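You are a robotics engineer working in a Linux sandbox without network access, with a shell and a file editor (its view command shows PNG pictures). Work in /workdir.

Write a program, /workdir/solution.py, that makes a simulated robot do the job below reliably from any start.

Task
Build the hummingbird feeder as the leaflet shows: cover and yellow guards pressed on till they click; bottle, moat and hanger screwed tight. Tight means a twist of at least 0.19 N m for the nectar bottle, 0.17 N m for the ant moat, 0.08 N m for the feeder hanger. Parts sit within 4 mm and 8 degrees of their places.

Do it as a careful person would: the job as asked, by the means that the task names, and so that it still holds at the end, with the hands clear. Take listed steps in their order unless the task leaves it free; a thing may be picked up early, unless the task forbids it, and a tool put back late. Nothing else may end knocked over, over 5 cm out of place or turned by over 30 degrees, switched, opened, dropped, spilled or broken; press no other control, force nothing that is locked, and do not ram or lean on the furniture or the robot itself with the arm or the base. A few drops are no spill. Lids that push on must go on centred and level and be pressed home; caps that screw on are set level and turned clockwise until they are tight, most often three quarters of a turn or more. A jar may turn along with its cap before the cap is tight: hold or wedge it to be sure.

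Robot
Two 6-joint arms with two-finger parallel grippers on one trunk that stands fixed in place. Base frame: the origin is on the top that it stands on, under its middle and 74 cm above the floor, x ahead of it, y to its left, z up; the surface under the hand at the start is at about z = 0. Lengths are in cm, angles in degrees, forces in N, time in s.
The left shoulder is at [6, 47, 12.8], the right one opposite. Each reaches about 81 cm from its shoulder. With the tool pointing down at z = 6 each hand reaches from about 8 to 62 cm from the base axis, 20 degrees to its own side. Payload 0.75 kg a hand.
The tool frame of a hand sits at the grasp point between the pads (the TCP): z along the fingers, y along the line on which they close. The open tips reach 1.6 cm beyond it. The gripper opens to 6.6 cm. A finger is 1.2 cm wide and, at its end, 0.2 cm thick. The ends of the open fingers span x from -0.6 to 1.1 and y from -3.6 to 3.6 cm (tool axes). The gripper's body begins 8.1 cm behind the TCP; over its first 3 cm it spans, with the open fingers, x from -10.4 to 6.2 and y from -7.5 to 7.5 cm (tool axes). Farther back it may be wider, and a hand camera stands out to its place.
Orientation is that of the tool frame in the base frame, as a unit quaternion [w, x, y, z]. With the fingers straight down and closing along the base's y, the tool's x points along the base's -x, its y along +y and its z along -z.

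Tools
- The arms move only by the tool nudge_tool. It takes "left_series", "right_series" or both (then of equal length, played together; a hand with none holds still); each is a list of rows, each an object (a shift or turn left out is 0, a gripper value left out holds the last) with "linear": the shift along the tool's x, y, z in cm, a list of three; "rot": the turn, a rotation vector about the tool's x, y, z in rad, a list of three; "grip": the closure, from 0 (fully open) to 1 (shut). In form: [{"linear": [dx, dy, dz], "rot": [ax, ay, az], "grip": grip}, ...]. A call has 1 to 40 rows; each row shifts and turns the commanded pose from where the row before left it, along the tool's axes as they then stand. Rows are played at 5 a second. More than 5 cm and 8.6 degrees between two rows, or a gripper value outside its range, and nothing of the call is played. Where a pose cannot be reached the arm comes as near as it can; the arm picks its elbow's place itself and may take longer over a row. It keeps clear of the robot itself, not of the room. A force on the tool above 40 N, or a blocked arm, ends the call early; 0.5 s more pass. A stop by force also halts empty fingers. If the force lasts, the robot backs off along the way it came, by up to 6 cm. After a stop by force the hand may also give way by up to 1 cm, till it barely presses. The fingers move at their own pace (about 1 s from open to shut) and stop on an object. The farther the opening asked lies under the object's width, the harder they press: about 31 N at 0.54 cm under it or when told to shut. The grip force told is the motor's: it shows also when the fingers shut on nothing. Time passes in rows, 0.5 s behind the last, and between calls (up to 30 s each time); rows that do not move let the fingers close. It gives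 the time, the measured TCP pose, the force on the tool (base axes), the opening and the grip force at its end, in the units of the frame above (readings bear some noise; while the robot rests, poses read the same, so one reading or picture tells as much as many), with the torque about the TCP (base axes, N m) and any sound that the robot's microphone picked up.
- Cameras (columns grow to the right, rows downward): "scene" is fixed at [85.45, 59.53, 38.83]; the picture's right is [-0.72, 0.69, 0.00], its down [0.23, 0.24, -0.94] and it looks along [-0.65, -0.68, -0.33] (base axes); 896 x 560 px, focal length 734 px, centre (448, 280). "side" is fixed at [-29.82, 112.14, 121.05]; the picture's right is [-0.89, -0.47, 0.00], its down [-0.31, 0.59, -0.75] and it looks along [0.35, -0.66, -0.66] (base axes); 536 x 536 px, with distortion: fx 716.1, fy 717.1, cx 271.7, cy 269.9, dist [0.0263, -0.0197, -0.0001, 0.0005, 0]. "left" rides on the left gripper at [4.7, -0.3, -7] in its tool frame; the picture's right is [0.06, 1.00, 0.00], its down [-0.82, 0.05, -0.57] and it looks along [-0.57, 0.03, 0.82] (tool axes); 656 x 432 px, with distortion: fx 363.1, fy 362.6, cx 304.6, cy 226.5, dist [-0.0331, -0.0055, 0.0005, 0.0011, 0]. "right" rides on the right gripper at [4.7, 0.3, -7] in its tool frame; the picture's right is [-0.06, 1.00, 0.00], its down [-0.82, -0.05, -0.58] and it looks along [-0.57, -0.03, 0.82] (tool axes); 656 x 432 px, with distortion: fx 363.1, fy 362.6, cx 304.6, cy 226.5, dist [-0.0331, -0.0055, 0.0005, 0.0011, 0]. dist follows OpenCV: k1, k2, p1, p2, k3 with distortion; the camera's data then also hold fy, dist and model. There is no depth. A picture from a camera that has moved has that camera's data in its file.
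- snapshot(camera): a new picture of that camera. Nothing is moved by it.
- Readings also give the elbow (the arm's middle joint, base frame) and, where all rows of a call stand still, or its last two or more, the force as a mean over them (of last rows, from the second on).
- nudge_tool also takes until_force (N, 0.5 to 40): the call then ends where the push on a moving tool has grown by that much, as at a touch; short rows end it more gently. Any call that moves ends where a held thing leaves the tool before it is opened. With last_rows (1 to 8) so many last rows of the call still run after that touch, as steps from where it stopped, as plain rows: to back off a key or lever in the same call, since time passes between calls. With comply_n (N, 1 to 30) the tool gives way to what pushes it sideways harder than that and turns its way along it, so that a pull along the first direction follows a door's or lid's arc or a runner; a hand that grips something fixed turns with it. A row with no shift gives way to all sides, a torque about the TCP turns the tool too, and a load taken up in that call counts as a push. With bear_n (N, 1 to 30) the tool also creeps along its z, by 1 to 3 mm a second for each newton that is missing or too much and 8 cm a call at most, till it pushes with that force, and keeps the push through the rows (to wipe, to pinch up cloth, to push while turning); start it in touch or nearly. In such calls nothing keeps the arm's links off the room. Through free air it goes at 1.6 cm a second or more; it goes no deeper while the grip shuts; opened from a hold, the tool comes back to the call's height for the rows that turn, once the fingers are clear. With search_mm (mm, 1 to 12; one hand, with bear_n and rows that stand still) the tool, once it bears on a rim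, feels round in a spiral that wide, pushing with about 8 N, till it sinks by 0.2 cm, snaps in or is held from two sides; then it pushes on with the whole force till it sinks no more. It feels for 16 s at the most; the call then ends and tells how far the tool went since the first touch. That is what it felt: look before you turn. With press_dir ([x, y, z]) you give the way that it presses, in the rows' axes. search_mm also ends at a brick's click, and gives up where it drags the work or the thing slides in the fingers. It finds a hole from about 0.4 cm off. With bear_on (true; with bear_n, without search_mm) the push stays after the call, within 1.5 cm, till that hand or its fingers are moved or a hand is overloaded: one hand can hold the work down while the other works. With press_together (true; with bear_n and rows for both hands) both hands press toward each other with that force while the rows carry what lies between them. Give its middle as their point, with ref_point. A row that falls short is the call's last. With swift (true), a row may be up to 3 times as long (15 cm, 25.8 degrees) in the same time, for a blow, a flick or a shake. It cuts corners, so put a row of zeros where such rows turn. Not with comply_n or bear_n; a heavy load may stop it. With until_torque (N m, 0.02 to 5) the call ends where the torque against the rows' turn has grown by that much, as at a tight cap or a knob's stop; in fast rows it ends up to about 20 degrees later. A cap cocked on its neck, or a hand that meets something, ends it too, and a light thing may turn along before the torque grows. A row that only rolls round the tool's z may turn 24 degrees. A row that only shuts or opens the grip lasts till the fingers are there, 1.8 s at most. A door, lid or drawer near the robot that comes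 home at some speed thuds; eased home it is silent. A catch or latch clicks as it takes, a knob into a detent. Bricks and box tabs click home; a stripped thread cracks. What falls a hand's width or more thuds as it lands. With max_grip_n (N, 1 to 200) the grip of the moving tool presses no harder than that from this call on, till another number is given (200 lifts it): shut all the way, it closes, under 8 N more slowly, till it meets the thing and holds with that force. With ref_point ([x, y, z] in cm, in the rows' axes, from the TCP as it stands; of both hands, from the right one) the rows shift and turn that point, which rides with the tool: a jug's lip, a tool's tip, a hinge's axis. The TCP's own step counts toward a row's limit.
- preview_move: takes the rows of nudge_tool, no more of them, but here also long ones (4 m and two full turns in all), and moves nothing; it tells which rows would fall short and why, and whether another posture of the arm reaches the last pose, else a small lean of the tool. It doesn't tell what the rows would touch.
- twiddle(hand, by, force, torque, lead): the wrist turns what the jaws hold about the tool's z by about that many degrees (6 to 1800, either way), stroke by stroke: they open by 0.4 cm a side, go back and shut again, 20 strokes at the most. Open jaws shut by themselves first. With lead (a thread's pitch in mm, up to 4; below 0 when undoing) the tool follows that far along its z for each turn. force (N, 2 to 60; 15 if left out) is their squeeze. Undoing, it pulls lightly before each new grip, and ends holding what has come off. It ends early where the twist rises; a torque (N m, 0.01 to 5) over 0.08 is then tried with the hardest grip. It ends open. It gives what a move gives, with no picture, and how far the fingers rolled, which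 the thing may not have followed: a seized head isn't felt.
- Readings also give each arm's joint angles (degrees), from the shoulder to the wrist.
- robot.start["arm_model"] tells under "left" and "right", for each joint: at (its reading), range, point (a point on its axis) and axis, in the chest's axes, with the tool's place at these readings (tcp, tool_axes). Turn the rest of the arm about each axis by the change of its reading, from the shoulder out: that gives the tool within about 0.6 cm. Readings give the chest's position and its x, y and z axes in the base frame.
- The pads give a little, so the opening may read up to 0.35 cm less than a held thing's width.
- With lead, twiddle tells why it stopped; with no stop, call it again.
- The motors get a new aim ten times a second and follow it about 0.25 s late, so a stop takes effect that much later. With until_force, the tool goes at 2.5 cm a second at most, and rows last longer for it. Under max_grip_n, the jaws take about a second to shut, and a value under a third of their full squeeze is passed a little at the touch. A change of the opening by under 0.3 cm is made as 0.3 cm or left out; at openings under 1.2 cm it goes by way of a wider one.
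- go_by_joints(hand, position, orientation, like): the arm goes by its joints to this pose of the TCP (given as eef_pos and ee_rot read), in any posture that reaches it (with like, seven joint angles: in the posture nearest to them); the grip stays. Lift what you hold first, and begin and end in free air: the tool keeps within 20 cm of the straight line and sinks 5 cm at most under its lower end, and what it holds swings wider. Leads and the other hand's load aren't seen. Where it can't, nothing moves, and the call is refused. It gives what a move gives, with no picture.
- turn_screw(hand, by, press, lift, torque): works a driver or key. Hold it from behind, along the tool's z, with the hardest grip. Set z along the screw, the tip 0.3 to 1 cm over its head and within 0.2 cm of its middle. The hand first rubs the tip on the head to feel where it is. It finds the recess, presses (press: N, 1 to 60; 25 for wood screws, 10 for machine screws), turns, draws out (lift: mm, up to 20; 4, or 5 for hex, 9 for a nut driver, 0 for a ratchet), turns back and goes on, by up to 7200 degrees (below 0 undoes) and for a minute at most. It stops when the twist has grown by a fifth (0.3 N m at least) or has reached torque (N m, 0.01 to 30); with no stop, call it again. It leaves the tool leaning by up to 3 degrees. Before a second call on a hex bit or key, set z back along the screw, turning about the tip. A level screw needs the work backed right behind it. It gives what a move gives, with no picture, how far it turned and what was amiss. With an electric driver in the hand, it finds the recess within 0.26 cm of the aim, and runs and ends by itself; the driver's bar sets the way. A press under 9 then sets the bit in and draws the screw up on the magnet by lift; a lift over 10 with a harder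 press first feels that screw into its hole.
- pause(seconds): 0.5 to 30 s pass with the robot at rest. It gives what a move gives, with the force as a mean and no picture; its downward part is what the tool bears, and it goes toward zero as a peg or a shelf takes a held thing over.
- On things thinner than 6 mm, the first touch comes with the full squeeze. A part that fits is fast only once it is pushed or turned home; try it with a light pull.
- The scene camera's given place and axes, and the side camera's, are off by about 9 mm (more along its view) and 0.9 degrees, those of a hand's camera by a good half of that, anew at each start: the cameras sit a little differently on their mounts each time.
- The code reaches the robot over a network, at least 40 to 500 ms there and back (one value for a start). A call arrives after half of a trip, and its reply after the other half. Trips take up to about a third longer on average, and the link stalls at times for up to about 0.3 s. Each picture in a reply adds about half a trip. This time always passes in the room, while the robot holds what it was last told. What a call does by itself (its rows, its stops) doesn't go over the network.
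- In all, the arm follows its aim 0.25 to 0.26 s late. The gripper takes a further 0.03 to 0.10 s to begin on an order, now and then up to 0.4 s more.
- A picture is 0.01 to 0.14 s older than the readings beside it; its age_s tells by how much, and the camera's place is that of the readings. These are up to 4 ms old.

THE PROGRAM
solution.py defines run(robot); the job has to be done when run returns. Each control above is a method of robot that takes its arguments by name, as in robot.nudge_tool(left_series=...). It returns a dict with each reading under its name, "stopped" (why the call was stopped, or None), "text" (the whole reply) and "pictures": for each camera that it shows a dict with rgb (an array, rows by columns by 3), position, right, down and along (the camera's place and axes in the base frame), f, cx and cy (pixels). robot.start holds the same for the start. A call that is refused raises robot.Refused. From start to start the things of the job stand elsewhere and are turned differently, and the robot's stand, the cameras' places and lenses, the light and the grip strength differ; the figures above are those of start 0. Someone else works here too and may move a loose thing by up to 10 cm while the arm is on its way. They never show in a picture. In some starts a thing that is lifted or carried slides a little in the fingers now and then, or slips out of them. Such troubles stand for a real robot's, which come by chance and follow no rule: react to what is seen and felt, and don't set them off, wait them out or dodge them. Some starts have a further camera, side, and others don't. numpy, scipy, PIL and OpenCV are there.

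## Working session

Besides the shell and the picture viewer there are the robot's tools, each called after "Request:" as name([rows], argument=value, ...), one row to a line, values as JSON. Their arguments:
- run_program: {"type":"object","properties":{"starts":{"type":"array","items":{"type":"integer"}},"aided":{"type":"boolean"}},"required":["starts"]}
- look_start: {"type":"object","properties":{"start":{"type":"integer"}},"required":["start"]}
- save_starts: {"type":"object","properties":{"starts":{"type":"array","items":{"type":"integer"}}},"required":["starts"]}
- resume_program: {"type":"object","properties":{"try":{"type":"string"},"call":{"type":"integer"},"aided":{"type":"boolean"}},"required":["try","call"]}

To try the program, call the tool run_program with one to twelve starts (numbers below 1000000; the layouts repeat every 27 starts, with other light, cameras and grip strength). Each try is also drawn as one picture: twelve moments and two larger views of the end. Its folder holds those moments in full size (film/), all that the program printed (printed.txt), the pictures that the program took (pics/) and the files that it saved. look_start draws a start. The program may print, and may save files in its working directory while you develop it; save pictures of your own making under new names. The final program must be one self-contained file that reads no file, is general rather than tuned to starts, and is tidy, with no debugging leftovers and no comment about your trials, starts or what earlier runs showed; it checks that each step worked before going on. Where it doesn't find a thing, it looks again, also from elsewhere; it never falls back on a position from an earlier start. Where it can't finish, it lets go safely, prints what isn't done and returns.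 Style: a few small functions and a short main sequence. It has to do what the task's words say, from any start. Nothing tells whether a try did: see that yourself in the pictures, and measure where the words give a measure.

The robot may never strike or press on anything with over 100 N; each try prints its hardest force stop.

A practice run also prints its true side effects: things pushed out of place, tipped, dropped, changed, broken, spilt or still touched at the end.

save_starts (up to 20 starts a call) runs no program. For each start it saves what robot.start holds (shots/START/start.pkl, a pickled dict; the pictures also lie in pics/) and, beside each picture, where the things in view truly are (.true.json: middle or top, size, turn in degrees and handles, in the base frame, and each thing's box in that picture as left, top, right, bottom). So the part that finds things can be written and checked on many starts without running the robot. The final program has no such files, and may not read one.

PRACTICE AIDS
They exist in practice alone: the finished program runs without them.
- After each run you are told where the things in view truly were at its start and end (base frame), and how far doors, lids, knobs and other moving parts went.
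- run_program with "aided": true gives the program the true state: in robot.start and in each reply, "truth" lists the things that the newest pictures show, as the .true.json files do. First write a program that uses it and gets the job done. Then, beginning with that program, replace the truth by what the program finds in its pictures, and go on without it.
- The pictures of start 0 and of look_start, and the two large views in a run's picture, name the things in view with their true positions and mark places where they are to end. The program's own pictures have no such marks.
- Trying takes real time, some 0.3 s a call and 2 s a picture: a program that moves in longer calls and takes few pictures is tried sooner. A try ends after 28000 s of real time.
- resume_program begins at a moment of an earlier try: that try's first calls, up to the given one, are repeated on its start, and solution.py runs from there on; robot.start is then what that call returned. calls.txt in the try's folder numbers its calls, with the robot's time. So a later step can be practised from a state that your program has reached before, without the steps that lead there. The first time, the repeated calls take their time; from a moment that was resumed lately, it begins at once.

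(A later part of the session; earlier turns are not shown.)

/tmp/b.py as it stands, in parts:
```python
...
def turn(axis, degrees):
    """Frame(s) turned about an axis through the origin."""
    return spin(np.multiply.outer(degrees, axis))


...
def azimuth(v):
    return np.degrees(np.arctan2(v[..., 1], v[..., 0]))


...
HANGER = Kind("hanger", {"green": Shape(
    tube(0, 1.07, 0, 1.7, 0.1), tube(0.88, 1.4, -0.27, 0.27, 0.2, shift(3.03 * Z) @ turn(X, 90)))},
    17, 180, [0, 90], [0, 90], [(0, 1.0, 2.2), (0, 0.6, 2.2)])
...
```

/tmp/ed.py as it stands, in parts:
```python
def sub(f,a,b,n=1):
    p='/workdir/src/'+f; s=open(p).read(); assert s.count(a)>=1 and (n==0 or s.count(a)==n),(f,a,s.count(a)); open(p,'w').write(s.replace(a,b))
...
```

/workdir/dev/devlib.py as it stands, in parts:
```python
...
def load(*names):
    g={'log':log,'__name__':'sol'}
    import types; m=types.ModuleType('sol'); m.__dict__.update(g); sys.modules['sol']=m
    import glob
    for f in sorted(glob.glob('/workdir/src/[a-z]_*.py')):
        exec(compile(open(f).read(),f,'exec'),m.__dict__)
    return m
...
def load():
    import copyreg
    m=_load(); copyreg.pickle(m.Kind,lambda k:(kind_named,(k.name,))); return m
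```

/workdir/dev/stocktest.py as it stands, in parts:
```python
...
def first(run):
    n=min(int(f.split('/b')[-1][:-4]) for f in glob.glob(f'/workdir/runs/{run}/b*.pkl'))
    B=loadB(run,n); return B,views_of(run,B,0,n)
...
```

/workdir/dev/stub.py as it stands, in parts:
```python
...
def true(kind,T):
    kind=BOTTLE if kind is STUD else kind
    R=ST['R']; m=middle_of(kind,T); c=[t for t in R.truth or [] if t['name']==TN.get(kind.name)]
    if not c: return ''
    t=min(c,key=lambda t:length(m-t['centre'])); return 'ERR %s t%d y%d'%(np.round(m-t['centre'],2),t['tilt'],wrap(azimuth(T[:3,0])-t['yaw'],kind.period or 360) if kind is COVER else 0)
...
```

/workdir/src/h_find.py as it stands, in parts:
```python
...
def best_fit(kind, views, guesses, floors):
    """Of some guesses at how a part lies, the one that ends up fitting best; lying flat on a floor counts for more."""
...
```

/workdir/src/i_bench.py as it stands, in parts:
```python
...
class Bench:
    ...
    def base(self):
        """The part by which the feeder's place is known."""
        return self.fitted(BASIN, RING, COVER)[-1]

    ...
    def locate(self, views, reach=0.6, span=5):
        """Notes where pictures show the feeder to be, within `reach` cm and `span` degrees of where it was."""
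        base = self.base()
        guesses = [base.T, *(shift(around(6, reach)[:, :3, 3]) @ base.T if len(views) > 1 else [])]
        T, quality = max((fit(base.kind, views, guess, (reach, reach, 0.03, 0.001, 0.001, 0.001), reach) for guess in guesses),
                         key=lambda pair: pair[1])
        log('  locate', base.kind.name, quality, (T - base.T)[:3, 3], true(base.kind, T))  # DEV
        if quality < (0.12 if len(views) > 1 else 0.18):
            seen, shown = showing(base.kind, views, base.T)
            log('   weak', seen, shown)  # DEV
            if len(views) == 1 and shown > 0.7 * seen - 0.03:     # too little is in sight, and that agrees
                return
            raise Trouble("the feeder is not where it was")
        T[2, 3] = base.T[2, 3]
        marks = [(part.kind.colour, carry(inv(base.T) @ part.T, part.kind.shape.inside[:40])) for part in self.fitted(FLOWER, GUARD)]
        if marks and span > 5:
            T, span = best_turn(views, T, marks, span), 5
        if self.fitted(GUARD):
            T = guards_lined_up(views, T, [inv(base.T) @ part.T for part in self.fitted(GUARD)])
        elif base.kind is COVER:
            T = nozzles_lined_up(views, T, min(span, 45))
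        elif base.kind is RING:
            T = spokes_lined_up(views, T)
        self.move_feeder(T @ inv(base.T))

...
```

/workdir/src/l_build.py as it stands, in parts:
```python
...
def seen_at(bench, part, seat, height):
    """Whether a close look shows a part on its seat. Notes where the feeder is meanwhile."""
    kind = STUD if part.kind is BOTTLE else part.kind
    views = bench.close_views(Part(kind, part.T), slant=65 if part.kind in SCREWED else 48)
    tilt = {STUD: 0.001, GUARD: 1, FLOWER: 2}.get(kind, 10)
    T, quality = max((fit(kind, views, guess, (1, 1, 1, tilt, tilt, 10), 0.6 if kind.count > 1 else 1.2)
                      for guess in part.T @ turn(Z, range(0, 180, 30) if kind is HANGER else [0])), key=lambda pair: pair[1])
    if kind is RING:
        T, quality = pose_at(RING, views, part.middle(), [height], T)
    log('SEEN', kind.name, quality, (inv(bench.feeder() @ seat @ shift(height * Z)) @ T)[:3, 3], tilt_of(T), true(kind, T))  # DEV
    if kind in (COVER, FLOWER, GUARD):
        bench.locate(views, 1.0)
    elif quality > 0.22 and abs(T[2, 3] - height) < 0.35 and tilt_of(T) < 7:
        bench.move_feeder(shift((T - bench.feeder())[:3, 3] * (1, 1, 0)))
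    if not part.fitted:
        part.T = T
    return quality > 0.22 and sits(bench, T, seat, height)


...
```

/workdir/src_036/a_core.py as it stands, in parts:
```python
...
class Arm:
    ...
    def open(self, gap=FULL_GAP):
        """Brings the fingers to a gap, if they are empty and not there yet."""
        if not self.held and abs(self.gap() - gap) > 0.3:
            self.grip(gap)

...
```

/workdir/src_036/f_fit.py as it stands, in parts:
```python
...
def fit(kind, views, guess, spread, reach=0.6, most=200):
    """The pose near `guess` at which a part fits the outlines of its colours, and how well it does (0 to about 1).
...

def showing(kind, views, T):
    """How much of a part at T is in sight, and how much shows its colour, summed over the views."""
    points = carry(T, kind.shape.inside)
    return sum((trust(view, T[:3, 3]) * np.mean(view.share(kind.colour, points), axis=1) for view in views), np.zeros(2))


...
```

```bash
cd /workdir; grep -n "key=lambda pair: pair\[1\]" src/*.py | cut -c1-220; python3 -c "
import json
for n in (21,):
  print([(t['name'],t['centre'],t['yaw']) for t in json.load(open(f'shots/{n}/pics/000_scene.true.json'))['things'] if 'board' in t['name']])"; grep -n "TROUBLE" runs/040_start1{29,21,12}/log.txt | cut -c1-170; cat src/a_core.py | sed -n 95,340p
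```

```text
src/h_find.py:171:    return max([(T, 0.9 * quality), *flat], key=lambda pair: pair[1] + 0.5 * bore_seen(views, pair[0]))
src/h_find.py:185:    return max(final, key=lambda pair: pair[1])
src/h_find.py:197:        T, quality = max((T, quality), best_fit(kind, views, leaning, floors), key=lambda pair: pair[1])
src/i_bench.py:178:                         key=lambda pair: pair[1])
src/i_bench.py:221:            self.move_feeder(shift((max(found, key=lambda pair: pair[1])[0] - base.T)[:3, 3] * (1, 1, 0)))
src/l_build.py:37:                      for guess in part.T @ turn(Z, range(0, 180, 30) if kind is HANGER else [0])), key=lambda pair: pair[1])
[('bottle board', [28.9, 12.0, 1.2], -97.0)]
runs/040_start129/log.txt:208:TROUBLE stopped (left hand): the held thing left the tool; the commanded pose is now the measured one
runs/040_start121/log.txt:106:TROUBLE stopped (left hand): the held thing left the tool; the commanded pose is now the measured one
runs/040_start112/log.txt:197:TROUBLE stopped (right hand): the held thing left the tool; the commanded pose is now the measured one
runs/040_start112/log.txt:406:TROUBLE the bee guard is not where it was
    return np.degrees(np.arccos(np.clip(T[..., 2, 2], -1, 1)))


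TOOL_DOWN = turn(Y, 180)


# ---------------------------------------------------------------- arms

UPPER_ARM, FOREARM, HAND = np.array([6.0, 0.0, 30.0]), 30.0, 20.0
JOINTS = [0, 1, 3, 4, 5, 6]
FULL_GAP = 6.6
SOFTNESS = np.array([0.16, 0.16, 0.16, 0.5, 0.5, 0.5])      # degrees that each joint gives per N m


def links(q):
    """Elbow, wrist and tool frames, from the shoulder, at joint angles q."""
    q = np.moveaxis(q, -1, 0)
    elbow = turn(Z, q[0]) @ turn(Y, q[1]) @ shift(UPPER_ARM) @ turn(Y, q[2])
    wrist = elbow @ shift(FOREARM * Z) @ turn(Z, q[3]) @ turn(Y, q[4])
    return elbow, wrist, wrist @ turn(Z, q[5]) @ shift(HAND * Z)


def angles_for(T):
    """Joint angles for tool frame(s) T, given from the shoulder; NaN out of reach."""
    w = T[..., :3, 3] - HAND * T[..., :3, 2]
    upper, rake = length(UPPER_ARM), np.arctan2(UPPER_ARM[0], UPPER_ARM[2])
    cos_bend = (length(w) ** 2 - upper ** 2 - FOREARM ** 2) / (2 * upper * FOREARM)
    bend = np.arccos(np.clip(cos_bend, -1, 1))
    lift = np.arctan2(length(w[..., :2]), w[..., 2]) - np.arctan2(FOREARM * np.sin(bend), upper + FOREARM * np.cos(bend))
    M = turn(Y, -np.degrees(lift + bend)) @ turn(Z, -azimuth(w)) @ T
    side = np.where(M[..., 0, 2] < 0, -1, 1)
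    q = np.stack([np.arctan2(w[..., 1], w[..., 0]), lift - rake, bend + rake,
                  np.arctan2(side * M[..., 1, 2], side * M[..., 0, 2]), side * np.arccos(np.clip(M[..., 2, 2], -1, 1)),
                  np.arctan2(side * M[..., 2, 1], -side * M[..., 2, 0])], -1)
    return np.where(np.abs(cos_bend)[..., None] < 1, np.degrees(q), np.nan)


def command_for(q, heading):
    """The command that brings the soft joints to q against the arm's weight and their friction, moving by `heading`."""
    elbow, wrist, tool = links(q)
    out = turn(Z, q[..., 0])[..., :3, 0]
    hand = tool[..., :3, 3] - 11 * tool[..., :3, 2] - 0.8 * tool[..., :3, 0]
    e, w, h = [(p * out).sum(-1) for p in (elbow[..., :3, 3], wrist[..., :3, 3], hand)]
    at_elbow = 0.037 * (w - e) + 0.083 * (h - e)
    at_shoulder = at_elbow + 0.196 * e
    at_wrist = 0.083 * np.cross(hand - wrist[..., :3, 3], wrist[..., :3, 1])[..., 2]
    none = np.zeros_like(e)
    torque = np.stack([none, at_shoulder, at_elbow, none, at_wrist, none], -1)
    friction = [0.2, 0.12, 0.12, 0.12, 0.12, 0.25] + 0.07 * np.abs(torque)
    return q - SOFTNESS * torque + friction * np.tanh(heading / 0.1)


def row_for(step):
    return {"linear": step[:3].tolist(), "rot": np.radians(step[3:]).tolist()}


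class Arm:
    """One arm. Its frames are true ones: readings and commands pass through its calibration."""

    def __init__(self, robot, name, reading):
        self.robot, self.name, self.reading = robot, name, reading
        self.other = None               # the other arm
        model = robot.start["arm_model"][name]
        self.side = 1 if name == "left" else -1
        self.signs = np.array([-self.side, 1, 1, -self.side, 1, -self.side])
        self.limits = np.array(model["range"])[JOINTS]
        self.shoulder = shift(np.add(model["point"][1], robot.start["chest position"]))
        self.errors = np.zeros(18)      # joint offsets, camera mount, shoulder place
        self.cast = np.ones(3)          # colour gains of its camera
        self.sent = None                # the joint angles last commanded
        self.held = None                # the part in its fingers
        self.hold = None                # that part's frame, from the tool
        self.width = None               # the fingers' gap when they gripped it
        self.gripped = None             # the view and that frame at the time
        self.barred = []                # postures that were refused
        self.clicks = 0                 # how many were heard during its moves

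    def read(self, key):
        return np.array(self.reading[f"{self.name}_{key}"], float)

    def call(self, tool, **arguments):
        reply = getattr(self.robot, tool)(**arguments)
        self.reading.update(reply)
        if reply["stopped"]:            # this leaves both arms commanded to where they stand
            for arm in (self, self.other):
                arm.sent = command_for(arm.joints(), 0)
        self.clicks += any(line.startswith("heard") and ("snap" in line or "click" in line) for line in reply["text"].splitlines())
        return reply

    def joints(self):
        return self.read("joint angles")[JOINTS] * self.signs

    def tool_at(self, q, errors=None):
        errors = self.errors if errors is None else errors
        return self.shoulder @ frame(errors[12:]) @ links(q + errors[:6])[2]

    def body(self, q, hand):
        """Middles and radii of balls that cover the forearm and the hand."""
        forearm = self.shoulder @ links(q + self.errors[:6])[0]
        points = np.concatenate([carry(forearm, FOREARM_BALLS[:, :3]), carry(self.tool_at(q), hand[:, :3])], -2)
        return points, np.r_[FOREARM_BALLS[:, 3], hand[:, 3]]

    def correction(self, q, errors=None):
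        """What takes a frame read at joint angles q to the true one."""
        return self.tool_at(q, errors) @ inv(self.shoulder @ links(q)[2])

    def pose(self):
        T = shift(self.read("eef_pos"))
        T[:3, :3] = Rotation.from_quat(np.roll(self.read("ee_rot"), -1)).as_matrix()
        return self.correction(self.joints()) @ T

    def solve(self, T, margin=3.0):
        """Joint readings that put the tool at frame(s) T; NaN where there are none."""
        q = angles_for(inv(self.shoulder @ frame(self.errors[12:])) @ T) - self.errors[:6]
        q[..., 5] = wrap(q[..., 5])
        fits = (q > self.limits[:, 0] + margin) & (q < self.limits[:, 1] - margin)
        return np.where(fits.all(-1, keepdims=True) & (q[..., 2:3] > 18 + 3 * margin), q, np.nan)

    def awkwardness(self, q):
        """A price for postures near the limits of the arm; endless where there is none."""
        _, _, elbow, roll, wrist, hand = np.moveaxis(q, -1, 0)
        over = [(50 - elbow) / 20, (elbow - 130) / 20, (elbow + wrist - 210) / 10, (30 - np.abs(wrist)) / 8, np.abs(roll) / 110,
                np.abs(hand) / 400, (np.abs(hand) - 130) / 25, *[5 - length(q - barred) / 6 for barred in self.barred]]
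        return np.nan_to_num((np.maximum(over, 0) ** 2).sum(0), nan=np.inf)

    def levers(self, point):
        """How far a point that rides with the tool goes for a degree of each joint."""
        q = self.joints()
        return (carry(self.tool_at(q + 0.1 * np.eye(6)), point[None])[:, 0] - carry(self.tool_at(q), point[None])) / 0.1

    def went(self, reply, sent):
        """Notes where a move has left the command, and checks that it ran to its end with nothing lost."""
        if reply["stopped"]:
            raise Trouble(reply["stopped"])
        self.sent = sent
        if any(float(cm) > 0.3 for cm in re.findall(r"short by ([\d.]+) cm", reply["text"])):
            self.sent = command_for(self.joints(), 0)
            self.barred.append(self.joints())
            raise Trouble(f"the {self.name} arm falls short")
        if self.held and not self.holds():
            raise Trouble(f"the {self.held.kind.name} has slipped in the fingers")

    def holds(self):
        return abs(self.gap() - self.width) < 0.25 + 0.15 * self.gap()

    def swing(self, q, halvings=3):
        """Goes through free air by the joints; in shorter legs if the whole way is refused."""
        sent = command_for(q, q - self.joints())
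        goal = self.shoulder @ links(sent)[2]
        quat = np.roll(Rotation.from_matrix(goal[:3, :3]).as_quat(), 1)
        try:
            reply = self.call("go_by_joints", hand=self.name, position=goal[:3, 3].tolist(), orientation=quat.tolist(),
                              like=np.insert(q * self.signs, 2, 0).tolist())
        except self.robot.Refused:
            self.barred.append(q)
            if not halvings:
                raise Trouble(f"the {self.name} arm cannot go there") from None
            self.swing((self.joints() + q) / 2, halvings - 1)
            self.swing(q, halvings - 1)
            self.barred.pop()
        else:
            self.went(reply, sent)

    def play(self, rows, **options):
        try:
            return self.call("nudge_tool", **{self.name + "_series": rows}, **options)
        except self.robot.Refused as refusal:
            raise Trouble(f"a move was refused ({refusal})") from None

    def rows(self, commands):
        """The rows that take the command through these joint angles."""
        frames = [links(self.sent)[2]]
        for T in links(np.array(commands))[2]:
            frames += list(blend(frames[-1], T, shares(frames[-1], T, 4.5, 8)))
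        return [row_for(six_of(inv(a) @ b)) for a, b in zip(frames, frames[1:])]

    def reaches(self, T):
        """Whether the tool can be at frame T without meeting the robot's own body."""
        q, before = self.solve(T @ shift(np.outer([0, -1], Z)), margin=0)
        if np.isnan(q - before).any():
            return False
        step = six_of(inv(links(self.sent)[2]) @ links(command_for(q, q - before))[2])
        return "no clear posture" not in self.robot.preview_move(**{self.name + "_series": [row_for(step)]})["text"]

    def send(self, commands, rest=0):
        """Plays a row for each joint command, and then `rest` rows that stand still."""
        rows = self.rows(commands) + [{"linear": [0, 0, 0]}] * rest
        for first in range(0, len(rows), 40):
            self.went(self.play(rows[first:first + 40]), commands[-1])

    def line(self, T, pace=1.5):
        """Moves the tool straight to frame T, by `pace` cm a row."""
        here = self.pose()
        qs = self.solve(blend(here, T, np.r_[0, shares(here, T, pace, 5)]), margin=0)
        if not (np.abs(np.diff(qs, axis=0)) < 30).all():
            raise Trouble(f"the {self.name} arm cannot go straight there")
        self.send(command_for(qs[1:], qs[1:] - qs[np.maximum(np.arange(1, len(qs)) - 5, 0)]))

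    def line_up(self, T, point):
        """Goes to frame T, so that a point of the tool is right there. Returns the shift of the aim that this took."""
        bias = np.zeros(3)
        for _ in range(4):
            self.line(shift(bias) @ T)
            off = (carry(T, point[None]) - carry(self.pose(), point[None]))[0]
            log('    off', off)  # DEV
            bias += 0.4 * off
            if length(off[:2]) < 0.1:
                break
        return shift(bias)

    def bear(self, newtons, point):
        """Presses a point of the tool down by about so much more. Returns the force felt."""
        give = -SOFTNESS * newtons * np.degrees(self.levers(point)[:, 2]) / 100
        self.send(self.sent + np.outer([0.5, 1], give), rest=2)
        return self.read("mean force")[2]

    def roll(self, degrees, pace, **options):
        """Rolls the hand about its axis by `pace` degrees a row. Returns whether a rising twist ended that."""
        count = int(np.ceil(abs(degrees) / pace))
        reply = self.play([{"rot": [0, 0, np.radians(degrees / count)]}] * count, **options)
        if "torque" in (reply["stopped"] or ""):
            return True
        self.went(reply, self.sent + np.eye(6)[5] * degrees)
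        return False

    def grip(self, gap=0.0, **options):
        """Opens or shuts the fingers to a gap."""
        self.play([{"grip": float(np.clip(1 - gap / FULL_GAP, 0, 1))}], **options)

    def open(self, gap=FULL_GAP):
        """Brings the fingers to a gap, if they are empty and not there yet."""
        if not self.held and abs(self.gap() - gap) > 0.3:
            self.grip(gap)

    def gap(self):
        return float(self.read("finger_gap"))

    def look(self):
        self.call("pause", seconds=0.5)
        return View(self.robot.snapshot(camera=self.name)["pictures"][self.name], self)

    def leaning(self, point, lean=0.0, yaw=0.0, bank=0.0):
        """The tool pointing down at a point, leaning away from the shoulder; mirrored between the arms."""
        out = azimuth(np.asarray(point) - self.shoulder[:3, 3])
        return (shift(point) @ turn(Z, out) @ turn(Y, -lean) @ turn(X, self.side * bank)
                @ turn(Z, self.side * yaw) @ TOOL_DOWN)
```

```bash
cd /tmp; cat > e5.py <<'E'
from ed import *
sub('f_fit.py','''def showing(''','''def best_of(fits):
    """Of pairs of a pose and how well it fits, the best."""
    return max(fits, key=lambda pair: pair[1])


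def showing(''')
sub('h_find.py','return max(final, key=lambda pair: pair[1])','return best_of(final)')
sub('h_find.py','max((T, quality), best_fit(kind, views, leaning, floors), key=lambda pair: pair[1])','best_of([(T, quality), best_fit(kind, views, leaning, floors)])')
sub('i_bench.py','''max((fit(base.kind, views, guess, (reach, reach, 0.03, 0.001, 0.001, 0.001), reach) for guess in guesses),
                         key=lambda pair: pair[1])''','best_of(fit(base.kind, views, guess, (reach, reach, 0.03, 0.001, 0.001, 0.001), reach) for guess in guesses)')
sub('i_bench.py','max(found, key=lambda pair: pair[1])[0]','best_of(found)[0]')
sub('l_build.py','''    T, quality = max((fit(kind, views, guess, (1, 1, 1, tilt, tilt, 10), 0.6 if kind.count > 1 else 1.2)
                      for guess in part.T @ turn(Z, range(0, 180, 30) if kind is HANGER else [0])), key=lambda pair: pair[1])
''','''    guesses = part.T @ turn(Z, range(0, 180, 30) if kind is HANGER else [0])
    T, quality = best_of(fit(kind, views, guess, (1, 1, 1, tilt, tilt, 10), 0.6 if kind.count > 1 else 1.2) for guess in guesses)
''')
E
python3 e5.py; cd /workdir; python3 - <<'E'
import sys; sys.path.insert(0,'/workdir/dev')
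from stocktest import *
B,vs=first('040_start129'); print([(np.round(T[:3,3],1),round(azimuth(T[:3,0]))) for s,T in B.fixtures[4::2]])
E
ls runs/040_start129/film; cat runs/040_start129/printed.txt | tail -3
```

```text
[(array([15.1, 16.9,  0. ]), 1), (array([28.9, 12.1,  0. ]), -6)]
00_0s.png
01_47s.png
02_84s.png
03_171s.png
04_267s.png
05_411s.png
06_560s.png
07_768s.png
08_939s.png
09_1113s.png
10_1203s.png
11_1376s.png
Trouble: stopped (left hand): the held thing left the tool; the commanded pose is now the measured one.
The feeder is built.
```

```bash
cd /workdir; python3 tools/build.py; python3 -m pyflakes solution.py 2>/dev/null | head; grep -n "DEV\|log(\|dump(\|checkpoint(\|probe(" solution.py | head; wc -l solution.py; cp solution.py built_041.py; cp -r src src_041
```

```text
unused [] []
undefined set() lines 1749 longest 135
498:        a, b = np.log(rgb[..., 0] / rgb[..., 1]), np.log(rgb[..., 1] / rgb[..., 2])
538:        tone = np.uint8(110 * np.log(cv2.GaussianBlur(self.rgb, (0, 0), 1.4) / 30 + 1))
564:    grey = view.sample(np.log(cv2.cvtColor(view.rgb, cv2.COLOR_RGB2GRAY).astype(np.float32) + 8), grid)
945:            total += trust(view, T[:3, 3]) * facing ** 3 * np.log((inner + middle) / 2 / rim / 0.75)
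960:        tone = np.log(cv2.GaussianBlur(view.rgb, (0, 0), 0.6).astype(np.float32) + 15)
1749 solution.py
```

Request:
run_program(starts=[130,131,132,133,134,135,136,137,138,139,140,141])

```text
start 130: the program ran to its end; ended at 1365 s after 955 calls; force stops 0; side effects: none; picture: runs/041_start130/film.png
truly, at the start (base frame, cm): feeder basin middle [27.8, -13.9, 1.5], turned -95.0 degrees; perch ring middle [28.6, -34.7, 0.8], turned -117.0 degrees; plastic flower middle [18.5, 29.9, 0.8], turned -103.0 degrees; plastic flower middle [30.5, 14.3, 1.5], turned -90.0 degrees; plastic flower middle [30.4, 2.4, 1.5], turned -13.0 degrees; plastic flower middle [39.1, 25.2, 0.8], turned 168.0 degrees; feeder cover middle [44.5, -24.0, 1.6], turned -90.0 degrees; bee guard middle [30.8, 22.0, 1.5], turned -133.0 degrees; bee guard middle [7.7, -6.1, 0.8], turned -176.0 degrees; bee guard middle [22.8, 0.1, 1.5], turned -71.0 degrees; bee guard middle [16.2, -20.0, 0.8], turned 36.0 degrees; nectar bottle middle [44.4, -7.0, 2.7], turned 155.0 degrees; ant moat middle [43.2, 10.3, 2.7], turned -91.0 degrees; feeder hanger middle [9.1, -1.3, 1.1], turned -104.0 degrees; bottle board middle [43.1, 9.1, 1.2], turned -91.0 degrees; flower board middle [27.0, 11.0, 0.8], turned -90.0 degrees
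truly, at the end (base frame, cm): feeder basin middle [27.6, -15.4, 1.5], turned -95.0 degrees; perch ring middle [27.7, -15.4, 1.5], turned -75.0 degrees; plastic flower middle [23.3, -12.9, 4.4], turned 116.0 degrees; plastic flower middle [25.0, -19.6, 4.4], turned -48.0 degrees; plastic flower middle [31.9, -17.9, 4.4], turned -72.0 degrees; plastic flower middle [30.2, -11.1, 4.4], turned 135.0 degrees; feeder cover middle [27.6, -15.4, 4.0], turned -76.0 degrees; bee guard middle [30.2, -11.1, 5.6], turned -126.0 degrees; bee guard middle [31.9, -17.9, 5.6], turned 152.0 degrees; bee guard middle [23.3, -12.8, 5.6], turned -75.0 degrees; bee guard middle [25.0, -19.7, 5.6], turned 28.0 degrees; nectar bottle middle [27.6, -15.4, 10.3], turned 126.0 degrees; ant moat middle [27.6, -15.4, 17.9], turned -92.0 degrees; feeder hanger middle [27.6, -15.4, 20.9], turned 56.0 degrees; flower board middle [27.0, 10.9, 0.8], turned -90.0 degrees
The feeder is built.

start 131: the program ran to its end; ended at 1636 s after 1024 calls; force stops 0; side effects: none; picture: runs/041_start131/film.png
truly, at the start (base frame, cm): feeder basin middle [28.2, -4.6, 1.5], turned -91.0 degrees; perch ring middle [27.2, -25.5, 0.8], turned -109.0 degrees; plastic flower middle [24.9, 25.4, 1.5], turned 81.0 degrees; plastic flower middle [30.5, 24.3, 1.5], turned -90.0 degrees; plastic flower middle [40.6, 2.2, 0.8], turned -27.0 degrees; plastic flower middle [28.2, 8.7, 1.5], turned -22.0 degrees; feeder cover middle [44.5, -14.0, 1.6], turned -90.0 degrees; bee guard middle [34.5, 16.1, 0.8], turned -110.0 degrees; bee guard middle [7.7, 6.6, 0.8], turned -76.0 degrees; bee guard middle [18.0, 4.0, 0.8], turned -122.0 degrees; bee guard middle [50.0, 21.5, 0.8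], turned 31.0 degrees; nectar bottle middle [51.5, 7.3, 2.7], turned -34.0 degrees; ant moat middle [41.0, 20.2, 2.7], turned -90.0 degrees; feeder hanger middle [21.1, 42.0, 1.1], turned 9.0 degrees; flower board middle [27.0, 21.0, 0.8], turned -90.0 degrees; bottle board middle [41.0, 19.0, 1.2], turned -90.0 degrees
truly, at the end (base frame, cm): feeder basin middle [24.6, -3.3, 1.5], turned -129.0 degrees; perch ring middle [24.6, -3.4, 1.5], turned -124.0 degrees; plastic flower middle [24.0, 1.6, 4.4], turned 21.0 degrees; plastic flower middle [29.6, -2.7, 4.4], turned -159.0 degrees; plastic flower middle [19.7, -3.9, 4.4], turned -53.0 degrees; plastic flower middle [25.2, -8.2, 4.4], turned -114.0 degrees; feeder cover middle [24.6, -3.3, 4.0], turned -128.0 degrees; bee guard middle [25.2, -8.3, 5.6], turned -162.0 degrees; bee guard middle [24.0, 1.6, 5.6], turned -132.0 degrees; bee guard middle [19.7, -3.9, 5.6], turned -178.0 degrees; bee guard middle [29.6, -2.7, 5.6], turned -40.0 degrees; nectar bottle middle [24.6, -3.3, 10.3], turned -127.0 degrees; ant moat middle [24.6, -3.3, 17.9], turned -134.0 degrees; feeder hanger middle [24.6, -3.3, 20.9], turned -30.0 degrees; flower board middle [26.9, 21.1, 0.8], turned -90.0 degrees; bottle board middle [41.0, 19.0, 1.2], turned -90.0 degrees
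Trouble: the nectar bottle is not where it was.
The feeder is built.

start 132: the program ran to its end; ended at 1312 s after 903 calls; force stops 0; side effects: none; picture: runs/041_start132/film.png
truly, at the start (base frame, cm): feeder basin middle [27.6, -15.0, 1.5], turned -87.0 degrees; perch ring middle [32.5, -34.4, 0.8], turned -87.0 degrees; plastic flower middle [45.8, -7.7, 0.8], turned -161.0 degrees; plastic flower middle [30.5, 14.3, 1.5], turned -90.0 degrees; plastic flower middle [32.3, 20.9, 1.5], turned -40.0 degrees; plastic flower middle [36.1, 31.9, 0.8], turned 13.0 degrees; feeder cover middle [44.5, -24.0, 1.6], turned -90.0 degrees; bee guard middle [20.3, 33.3, 0.8], turned -70.0 degrees; bee guard middle [15.7, 8.4, 0.8], turned 165.0 degrees; bee guard middle [9.5, 7.3, 0.8], turned 54.0 degrees; bee guard middle [16.3, -19.3, 0.8], turned 45.0 degrees; nectar bottle middle [40.3, 18.7, 3.4], turned 39.0 degrees; ant moat middle [41.0, 10.1, 2.7], turned -90.0 degrees; feeder hanger middle [53.1, 24.1, 1.1], turned -63.0 degrees; bottle board middle [41.0, 9.0, 1.2], turned -90.0 degrees; flower board middle [27.0, 11.0, 0.8], turned -90.0 degrees
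truly, at the end (base frame, cm): feeder basin middle [26.5, -14.7, 1.5], turned -89.0 degrees; perch ring middle [26.5, -14.7, 1.5], turned -56.0 degrees; plastic flower middle [25.5, -19.6, 4.4], turned -176.0 degrees; plastic flower middle [31.4, -15.7, 4.4], turned -146.0 degrees; plastic flower middle [27.5, -9.8, 4.4], turned -103.0 degrees; plastic flower middle [21.6, -13.7, 4.4], turned -90.0 degrees; feeder cover middle [26.5, -14.7, 4.0], turned -56.0 degrees; bee guard middle [31.4, -15.7, 5.6], turned 6.0 degrees; bee guard middle [27.5, -9.8, 5.6], turned 115.0 degrees; bee guard middle [21.6, -13.7, 5.6], turned 26.0 degrees; bee guard middle [25.5, -19.6, 5.6], turned 20.0 degrees; nectar bottle middle [26.5, -14.7, 10.3], turned 20.0 degrees; ant moat middle [26.5, -14.7, 17.9], turned -86.0 degrees; feeder hanger middle [26.5, -14.7, 20.9], turned 12.0 degrees; flower board middle [27.0, 11.0, 0.8], turned -90.0 degrees
The feeder is built.

start 133: the program ran to its end; ended at 1711 s after 1191 calls; force stops 0; side effects: none; picture: runs/041_start133/film.png
truly, at the start (base frame, cm): feeder basin middle [29.5, -8.5, 1.5], turned -90.0 degrees; perch ring middle [32.0, -28.3, 0.8], turned -80.0 degrees; plastic flower middle [18.8, -12.4, 0.8], turned 88.0 degrees; plastic flower middle [30.5, 19.3, 1.5], turned -90.0 degrees; plastic flower middle [11.8, 14.1, 0.8], turned 151.0 degrees; plastic flower middle [17.2, 16.1, 0.8], turned 90.0 degrees; feeder cover middle [44.5, -19.0, 1.6], turned -90.0 degrees; bee guard middle [13.3, 33.1, 0.8], turned -6.0 degrees; bee guard middle [52.8, 22.9, 0.8], turned -31.0 degrees; bee guard middle [34.5, 9.1, 0.8], turned 57.0 degrees; bee guard middle [35.1, 1.1, 0.8], turned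 -97.0 degrees; nectar bottle middle [52.3, 8.9, 2.7], turned 39.0 degrees; ant moat middle [41.5, 16.7, 2.7], turned -90.0 degrees; feeder hanger middle [48.4, -3.9, 1.1], turned -151.0 degrees; flower board middle [27.0, 16.0, 0.8], turned -90.0 degrees; bottle board middle [41.5, 15.5, 1.2], turned -90.0 degrees
truly, at the end (base frame, cm): feeder basin middle [25.5, -8.4, 1.5], turned -100.0 degrees; perch ring middle [25.4, -8.5, 1.5], turned -53.0 degrees; plastic flower middle [24.4, -13.2, 4.4], turned 20.0 degrees; plastic flower middle [26.5, -3.5, 4.4], turned -132.0 degrees; plastic flower middle [20.6, -7.3, 4.4], turned 138.0 degrees; plastic flower middle [30.3, -9.4, 4.4], turned 37.0 degrees; feeder cover middle [25.5, -8.4, 4.0], turned -57.0 degrees; bee guard middle [26.5, -3.5, 5.6], turned 72.0 degrees; bee guard middle [20.6, -7.3, 5.6], turned -94.0 degrees; bee guard middle [30.4, -9.4, 5.6], turned 143.0 degrees; bee guard middle [24.4, -13.3, 5.6], turned -101.0 degrees; nectar bottle middle [25.5, -8.4, 10.3], turned 16.0 degrees; ant moat middle [25.5, -8.4, 17.9], turned -98.0 degrees; feeder hanger middle [25.5, -8.4, 20.9], turned -42.0 degrees; flower board middle [26.9, 16.1, 0.8], turned -90.0 degrees; bottle board middle [41.5, 15.5, 1.2], turned -90.0 degrees
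Trouble: the flower does not go on.
The feeder is built.

start 134: the program ran to its end; ended at 1229 s after 958 calls; force stops 0; side effects: none; picture: runs/041_start134/film.png
truly, at the start (base frame, cm): feeder basin middle [26.6, -14.0, 1.5], turned -97.0 degrees; perch ring middle [32.4, -32.5, 0.8], turned -95.0 degrees; plastic flower middle [10.9, 25.7, 0.8], turned 135.0 degrees; plastic flower middle [30.5, 14.3, 1.5], turned -90.0 degrees; plastic flower middle [21.4, 32.8, 0.8], turned 90.0 degrees; plastic flower middle [50.2, -12.2, 0.8], turned -104.0 degrees; feeder cover middle [44.0, -24.3, 1.9], turned -90.0 degrees; bee guard middle [48.4, 22.5, 0.8], turned -105.0 degrees; bee guard middle [15.9, -2.3, 0.8], turned 14.0 degrees; bee guard middle [28.3, 3.0, 1.5], turned 38.0 degrees; bee guard middle [38.6, -11.8, 0.8], turned 176.0 degrees; nectar bottle middle [38.0, 23.1, 2.7], turned 123.0 degrees; ant moat middle [40.5, 9.8, 2.7], turned -91.0 degrees; feeder hanger middle [53.6, 20.6, 1.1], turned 171.0 degrees; bottle board middle [40.5, 8.6, 1.2], turned -91.0 degrees; flower board middle [27.0, 11.0, 0.8], turned -90.0 degrees
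truly, at the end (base frame, cm): feeder basin middle [25.0, -13.6, 1.5], turned -105.0 degrees; perch ring middle [25.0, -13.6, 1.5], turned -66.0 degrees; plastic flower middle [20.4, -11.9, 4.4], turned -96.0 degrees; plastic flower middle [26.8, -9.0, 4.4], turned -113.0 degrees; plastic flower middle [29.7, -15.3, 4.4], turned -81.0 degrees; plastic flower middle [23.2, -18.2, 4.4], turned -110.0 degrees; feeder cover middle [25.0, -13.6, 4.0], turned -66.0 degrees; bee guard middle [20.4, -11.8, 5.6], turned -156.0 degrees; bee guard middle [23.3, -18.3, 5.6], turned -14.0 degrees; bee guard middle [26.8, -8.9, 5.6], turned 27.0 degrees; bee guard middle [29.7, -15.4, 5.6], turned 170.0 degrees; nectar bottle middle [25.0, -13.6, 10.3], turned 123.0 degrees; ant moat middle [25.0, -13.6, 17.9], turned -83.0 degrees; feeder hanger middle [25.0, -13.6, 20.9], turned 52.0 degrees; flower board middle [26.9, 11.1, 0.8], turned -90.0 degrees
The feeder is built.

start 135: the program ran to its end; ended at 1343 s after 973 calls; force stops 0; side effects: none; picture: runs/041_start135/film.png
truly, at the start (base frame, cm): feeder basin middle [29.5, -3.5, 1.5], turned -90.0 degrees; perch ring middle [28.4, -23.7, 0.8], turned -83.0 degrees; plastic flower middle [8.8, -0.9, 0.8], turned -61.0 degrees; plastic flower middle [30.2, 23.9, 1.5], turned -89.0 degrees; plastic flower middle [21.9, 16.1, 1.5], turned 48.0 degrees; plastic flower middle [12.1, -7.6, 0.8], turned 31.0 degrees; feeder cover middle [44.5, -14.0, 1.6], turned -90.0 degrees; bee guard middle [36.4, 37.3, 0.8], turned 127.0 degrees; bee guard middle [24.3, 28.4, 1.5], turned -4.0 degrees; bee guard middle [19.1, 3.7, 0.8], turned 107.0 degrees; bee guard middle [39.4, -4.5, 0.8],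 turned -81.0 degrees; nectar bottle middle [50.5, 16.2, 2.7], turned -98.0 degrees; ant moat middle [39.5, 21.2, 2.7], turned -90.0 degrees; feeder hanger middle [48.3, 2.8, 1.1], turned 153.0 degrees; flower board middle [26.7, 20.6, 0.8], turned -89.0 degrees; bottle board middle [39.5, 20.0, 1.2], turned -90.0 degrees
truly, at the end (base frame, cm): feeder basin middle [28.3, -2.7, 1.5], turned -93.0 degrees; perch ring middle [28.4, -2.6, 1.5], turned -63.0 degrees; plastic flower middle [33.1, -4.3, 4.4], turned -93.0 degrees; plastic flower middle [30.0, 2.1, 4.4], turned -105.0 degrees; plastic flower middle [23.7, -1.1, 4.4], turned 43.0 degrees; plastic flower middle [26.8, -7.4, 4.4], turned 15.0 degrees; feeder cover middle [28.3, -2.7, 4.0], turned -64.0 degrees; bee guard middle [29.9, 2.1, 5.6], turned 82.0 degrees; bee guard middle [23.6, -1.1, 5.6], turned -28.0 degrees; bee guard middle [26.8, -7.4, 5.6], turned 87.0 degrees; bee guard middle [33.1, -4.2, 5.6], turned -80.0 degrees; nectar bottle middle [28.3, -2.7, 10.3], turned -35.0 degrees; ant moat middle [28.3, -2.7, 17.9], turned -169.0 degrees; feeder hanger middle [28.3, -2.7, 20.9], turned 102.0 degrees; flower board middle [26.7, 20.6, 0.8], turned -89.0 degrees; bottle board middle [39.5, 20.0, 1.2], turned -90.0 degrees
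Trouble: the nectar bottle is not where it was.
The feeder is built.

start 136: the program ran to its end; ended at 1278 s after 904 calls; force stops 0; side effects: none; picture: runs/041_start136/film.png
truly, at the start (base frame, cm): feeder basin middle [27.2, -13.3, 1.5], turned -91.0 degrees; perch ring middle [28.1, -33.2, 0.8], turned -89.0 degrees; plastic flower middle [18.9, 20.7, 0.8], turned -163.0 degrees; plastic flower middle [30.5, 14.3, 1.5], turned -90.0 degrees; plastic flower middle [26.6, 22.9, 1.5], turned 32.0 degrees; plastic flower middle [37.9, -6.9, 0.8], turned 76.0 degrees; feeder cover middle [44.5, -24.0, 1.6], turned -90.0 degrees; bee guard middle [9.7, -1.9, 0.8], turned -109.0 degrees; bee guard middle [28.6, -3.5, 0.8], turned -95.0 degrees; bee guard middle [11.8, -11.7, 0.8], turned 131.0 degrees; bee guard middle [34.6, 13.3, 0.8], turned -152.0 degrees; nectar bottle middle [20.9, 33.3, 2.7], turned 42.0 degrees; ant moat middle [41.5, 11.7, 2.7], turned -91.0 degrees; feeder hanger middle [47.6, 21.6, 1.1], turned 160.0 degrees; bottle board middle [41.5, 10.5, 1.2], turned -91.0 degrees; flower board middle [27.0, 11.0, 0.8], turned -90.0 degrees
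truly, at the end (base frame, cm): feeder basin middle [25.9, -13.0, 1.5], turned -95.0 degrees; perch ring middle [25.8, -13.0, 1.5], turned -49.0 degrees; plastic flower middle [21.0, -12.5, 4.4], turned 160.0 degrees; plastic flower middle [25.4, -17.9, 4.4], turned -154.0 degrees; plastic flower middle [26.4, -8.0, 4.4], turned -20.0 degrees; plastic flower middle [30.9, -13.4, 4.4], turned 57.0 degrees; feeder cover middle [25.9, -13.0, 4.0], turned -51.0 degrees; bee guard middle [25.4, -17.9, 5.6], turned -139.0 degrees; bee guard middle [26.4, -8.0, 5.6], turned -81.0 degrees; bee guard middle [21.0, -12.5, 5.6], turned 121.0 degrees; bee guard middle [30.9, -13.5, 5.6], turned -72.0 degrees; nectar bottle middle [25.9, -13.0, 10.3], turned 116.0 degrees; ant moat middle [25.9, -13.0, 17.9], turned -139.0 degrees; feeder hanger middle [25.9, -13.0, 20.9], turned 81.0 degrees; flower board middle [27.0, 11.0, 0.8], turned -90.0 degrees
The feeder is built.

start 137: the program ran to its end; ended at 1317 s after 880 calls; force stops 0; side effects: none; picture: runs/041_start137/film.png
truly, at the start (base frame, cm): feeder basin middle [29.5, -3.5, 1.5], turned -90.0 degrees; perch ring middle [28.0, -24.5, 0.8], turned -71.0 degrees; plastic flower middle [8.3, 1.1, 0.8], turned 159.0 degrees; plastic flower middle [30.5, 24.3, 1.5], turned -90.0 degrees; plastic flower middle [24.3, 10.0, 1.5], turned 45.0 degrees; plastic flower middle [25.0, 16.1, 1.5], turned 121.0 degrees; feeder cover middle [44.5, -14.0, 1.6], turned -90.0 degrees; bee guard middle [22.6, 39.8, 0.8], turned -154.0 degrees; bee guard middle [41.9, -4.3, 0.8], turned -128.0 degrees; bee guard middle [22.0, 24.1, 1.5], turned -117.0 degrees; bee guard middle [29.7, 37.2, 0.8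], turned -80.0 degrees; nectar bottle middle [49.3, 3.1, 2.7], turned 81.0 degrees; ant moat middle [40.0, 19.1, 2.7], turned -94.0 degrees; feeder hanger middle [14.1, -7.9, 1.1], turned -54.0 degrees; flower board middle [27.0, 21.0, 0.8], turned -90.0 degrees; bottle board middle [39.9, 17.9, 1.2], turned -94.0 degrees
truly, at the end (base frame, cm): feeder basin middle [29.0, -3.5, 1.5], turned -100.0 degrees; perch ring middle [29.0, -3.5, 1.5], turned -49.0 degrees; plastic flower middle [28.5, -8.4, 4.4], turned 100.0 degrees; plastic flower middle [29.5, 1.5, 4.4], turned -110.0 degrees; plastic flower middle [24.0, -2.9, 4.4], turned 40.0 degrees; plastic flower middle [34.0, -3.9, 4.4], turned 115.0 degrees; feeder cover middle [29.0, -3.5, 4.0], turned -51.0 degrees; bee guard middle [24.0, -3.0, 5.6], turned 66.0 degrees; bee guard middle [34.0, -4.0, 5.6], turned -137.0 degrees; bee guard middle [28.5, -8.4, 5.6], turned 153.0 degrees; bee guard middle [29.5, 1.5, 5.6], turned -135.0 degrees; nectar bottle middle [29.0, -3.5, 10.3], turned 121.0 degrees; ant moat middle [29.0, -3.5, 17.9], turned -128.0 degrees; feeder hanger middle [29.0, -3.5, 20.9], turned 161.0 degrees; flower board middle [26.8, 21.1, 0.8], turned -89.0 degrees; bottle board middle [39.9, 17.9, 1.2], turned -94.0 degrees
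The feeder is built.

start 138: the program ran to its end; ended at 1328 s after 997 calls; force stops 0; side effects: none; picture: runs/041_start138/film.png
truly, at the start (base frame, cm): feeder basin middle [22.0, -2.9, 1.5], turned -71.0 degrees; perch ring middle [25.5, -24.3, 0.8], turned -98.0 degrees; plastic flower middle [17.6, 18.7, 1.5], turned -168.0 degrees; plastic flower middle [25.5, 23.8, 1.5], turned -88.0 degrees; plastic flower middle [26.6, 12.4, 1.5], turned 167.0 degrees; plastic flower middle [22.5, 42.0, 0.8], turned -148.0 degrees; feeder cover middle [39.5, -14.0, 1.6], turned -90.0 degrees; bee guard middle [8.5, 17.1, 0.8], turned -124.0 degrees; bee guard middle [4.6, 24.4, 0.8], turned 162.0 degrees; bee guard middle [45.2, 9.3, 0.8], turned -64.0 degrees; bee guard middle [22.2, 29.2, 1.5], turned 138.0 degrees; nectar bottle middle [38.2, 2.2, 2.7], turned -101.0 degrees; ant moat middle [36.7, 21.9, 2.7], turned -81.0 degrees; feeder hanger middle [36.2, 37.9, 1.1], turned 2.0 degrees; bottle board middle [36.8, 20.7, 1.2], turned -81.0 degrees; bird feeder leaflet middle [58.9, 1.6, 13.3], turned -87.0 degrees
truly, at the end (base frame, cm): feeder basin middle [21.8, -2.4, 1.5], turned -71.0 degrees; perch ring middle [21.7, -2.4, 1.5], turned -64.0 degrees; plastic flower middle [26.5, -4.2, 4.4], turned -156.0 degrees; plastic flower middle [17.1, -0.6, 4.4], turned -96.0 degrees; plastic flower middle [20.0, -7.1, 4.4], turned 159.0 degrees; plastic flower middle [23.5, 2.3, 4.4], turned 115.0 degrees; feeder cover middle [21.8, -2.4, 4.0], turned -66.0 degrees; bee guard middle [23.5, 2.3, 5.6], turned -119.0 degrees; bee guard middle [17.1, -0.6, 5.6], turned 167.0 degrees; bee guard middle [26.5, -4.1, 5.6], turned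 -93.0 degrees; bee guard middle [20.0, -7.1, 5.6], turned 1.0 degrees; nectar bottle middle [21.8, -2.4, 10.3], turned 154.0 degrees; ant moat middle [21.8, -2.4, 17.9], turned -135.0 degrees; feeder hanger middle [21.8, -2.4, 20.9], turned -49.0 degrees; flower board middle [22.0, 20.5, 0.8], turned -88.0 degrees; bottle board middle [36.8, 20.7, 1.2], turned -81.0 degrees
Trouble: the bee guard is not where it was.
The feeder is built.

start 139: the program ran to its end; ended at 1450 s after 903 calls; force stops 0; side effects: none; picture: runs/041_start139/film.png
truly, at the start (base frame, cm): feeder basin middle [29.5, -3.5, 1.5], turned -90.0 degrees; perch ring middle [31.1, -23.0, 0.8], turned -74.0 degrees; plastic flower middle [10.9, 22.5, 0.8], turned -173.0 degrees; plastic flower middle [30.8, 24.9, 1.5], turned -90.0 degrees; plastic flower middle [16.7, -5.9, 0.8], turned -83.0 degrees; plastic flower middle [50.7, 1.9, 0.8], turned 94.0 degrees; feeder cover middle [44.5, -14.0, 1.6], turned -90.0 degrees; bee guard middle [14.9, 8.3, 0.8], turned 59.0 degrees; bee guard middle [48.7, 32.3, 0.8], turned -157.0 degrees; bee guard middle [18.9, 4.6, 0.8], turned -82.0 degrees; bee guard middle [46.2, 2.5, 0.8], turned -82.0 degrees; nectar bottle middle [41.0, 11.5, 7.4], turned -90.0 degrees; ant moat middle [41.0, 20.2, 2.7], turned -90.0 degrees; feeder hanger middle [48.6, 14.3, 1.1], turned 43.0 degrees; flower board middle [27.3, 21.6, 0.8], turned -90.0 degrees; bottle board middle [41.0, 19.0, 1.2], turned -90.0 degrees
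truly, at the end (base frame, cm): feeder basin middle [28.5, -3.3, 1.5], turned -101.0 degrees; perch ring middle [28.5, -3.2, 1.5], turned -59.0 degrees; plastic flower middle [23.7, -2.0, 4.4], turned -151.0 degrees; plastic flower middle [29.7, 1.5, 4.4], turned -120.0 degrees; plastic flower middle [27.2, -8.1, 4.4], turned -104.0 degrees; plastic flower middle [33.3, -4.6, 4.4], turned 90.0 degrees; feeder cover middle [28.5, -3.3, 4.0], turned -60.0 degrees; bee guard middle [23.6, -2.0, 5.6], turned 56.0 degrees; bee guard middle [29.8, 1.5, 5.6], turned 152.0 degrees; bee guard middle [27.2, -8.2, 5.6], turned -99.0 degrees; bee guard middle [33.3, -4.6, 5.6], turned -82.0 degrees; nectar bottle middle [28.5, -3.3, 10.3], turned -137.0 degrees; ant moat middle [28.5, -3.3, 17.9], turned -150.0 degrees; feeder hanger middle [28.5, -3.3, 20.9], turned 44.0 degrees; flower board middle [27.2, 21.7, 0.8], turned -90.0 degrees; bottle board middle [40.9, 19.1, 1.2], turned -90.0 degrees
The feeder is built.

start 140: the program ran to its end; ended at 1370 s after 907 calls; force stops 0; side effects: none; picture: runs/041_start140/film.png
truly, at the start (base frame, cm): feeder basin middle [27.5, -13.6, 1.5], turned -95.0 degrees; perch ring middle [28.4, -33.2, 0.8], turned -86.0 degrees; plastic flower middle [18.9, 13.4, 1.1], turned -82.0 degrees; plastic flower middle [30.5, 14.3, 1.5], turned -90.0 degrees; plastic flower middle [38.7, -11.6, 0.8], turned 71.0 degrees; plastic flower middle [27.4, 4.0, 1.5], turned 50.0 degrees; feeder cover middle [44.5, -24.0, 1.6], turned -90.0 degrees; bee guard middle [7.3, -9.0, 0.8], turned 64.0 degrees; bee guard middle [14.5, 11.0, 0.8], turned -59.0 degrees; bee guard middle [49.3, 11.9, 0.8], turned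 85.0 degrees; bee guard middle [12.6, -14.7, 0.8], turned 130.0 degrees; nectar bottle middle [50.6, 2.9, 2.7], turned 1.0 degrees; ant moat middle [41.4, 9.4, 2.7], turned -92.0 degrees; feeder hanger middle [40.8, 27.5, 1.1], turned 59.0 degrees; bottle board middle [41.3, 8.2, 1.2], turned -92.0 degrees; flower board middle [27.0, 11.0, 0.8], turned -90.0 degrees
truly, at the end (base frame, cm): feeder basin middle [25.2, -13.4, 1.5], turned -95.0 degrees; perch ring middle [25.3, -13.5, 1.5], turned -46.0 degrees; plastic flower middle [25.2, -18.4, 4.4], turned 13.0 degrees; plastic flower middle [20.2, -13.4, 4.4], turned -118.0 degrees; plastic flower middle [30.2, -13.4, 4.4], turned 61.0 degrees; plastic flower middle [25.2, -8.4, 4.4], turned 44.0 degrees; feeder cover middle [25.2, -13.4, 4.0], turned -45.0 degrees; bee guard middle [25.2, -8.4, 5.6], turned 37.0 degrees; bee guard middle [30.2, -13.4, 5.6], turned -105.0 degrees; bee guard middle [25.2, -18.4, 5.6], turned 112.0 degrees; bee guard middle [20.2, -13.4, 5.6], turned 112.0 degrees; nectar bottle middle [25.2, -13.4, 10.3], turned -117.0 degrees; ant moat middle [25.2, -13.4, 17.9], turned -90.0 degrees; feeder hanger middle [25.2, -13.4, 20.9], turned 2.0 degrees; flower board middle [26.9, 11.0, 0.8], turned -90.0 degrees
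The feeder is built.

start 141: the program ran to its end; ended at 1294 s after 969 calls; force stops 0; side effects: none; picture: runs/041_start141/film.png
truly, at the start (base frame, cm): feeder basin middle [27.3, -2.4, 1.5], turned -97.0 degrees; perch ring middle [29.1, -27.4, 0.8], turned -82.0 degrees; plastic flower middle [12.2, 8.6, 0.8], turned -148.0 degrees; plastic flower middle [30.5, 24.3, 1.5], turned -90.0 degrees; plastic flower middle [31.3, 10.2, 1.5], turned 58.0 degrees; plastic flower middle [22.5, 21.2, 1.5], turned 134.0 degrees; feeder cover middle [44.5, -14.0, 1.6], turned -90.0 degrees; bee guard middle [39.3, 34.5, 0.8], turned -151.0 degrees; bee guard middle [44.2, 33.8, 0.8], turned 135.0 degrees; bee guard middle [22.8, 10.1, 1.5], turned -21.0 degrees; bee guard middle [17.5, 27.3, 0.8], turned 22.0 degrees; nectar bottle middle [45.0, 9.0, 7.4], turned -153.0 degrees; ant moat middle [42.2, 19.7, 2.7], turned -91.0 degrees; feeder hanger middle [23.0, 41.0, 1.1], turned -31.0 degrees; bottle board middle [42.2, 18.5, 1.2], turned -91.0 degrees; flower board middle [27.0, 21.0, 0.8], turned -90.0 degrees
truly, at the end (base frame, cm): feeder basin middle [27.0, -0.3, 1.5], turned -97.0 degrees; perch ring middle [26.9, -0.3, 1.5], turned -47.0 degrees; plastic flower middle [22.0, 0.0, 4.4], turned -135.0 degrees; plastic flower middle [27.2, 4.7, 4.4], turned -93.0 degrees; plastic flower middle [31.9, -0.5, 4.4], turned 53.0 degrees; plastic flower middle [26.8, -5.2, 4.4], turned 29.0 degrees; feeder cover middle [27.0, -0.3, 4.0], turned -47.0 degrees; bee guard middle [32.0, -0.5, 5.6], turned 169.0 degrees; bee guard middle [22.0, -0.1, 5.6], turned 84.0 degrees; bee guard middle [27.2, 4.7, 5.6], turned -27.0 degrees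; bee guard middle [26.8, -5.3, 5.6], turned 127.0 degrees; nectar bottle middle [27.0, -0.3, 10.3], turned -167.0 degrees; ant moat middle [27.0, -0.3, 17.9], turned -116.0 degrees; feeder hanger middle [27.0, -0.3, 20.9], turned 53.0 degrees; flower board middle [26.8, 21.3, 0.8], turned -90.0 degrees; bottle board middle [42.1, 18.5, 1.2], turned -92.0 degrees
The feeder is built.
```

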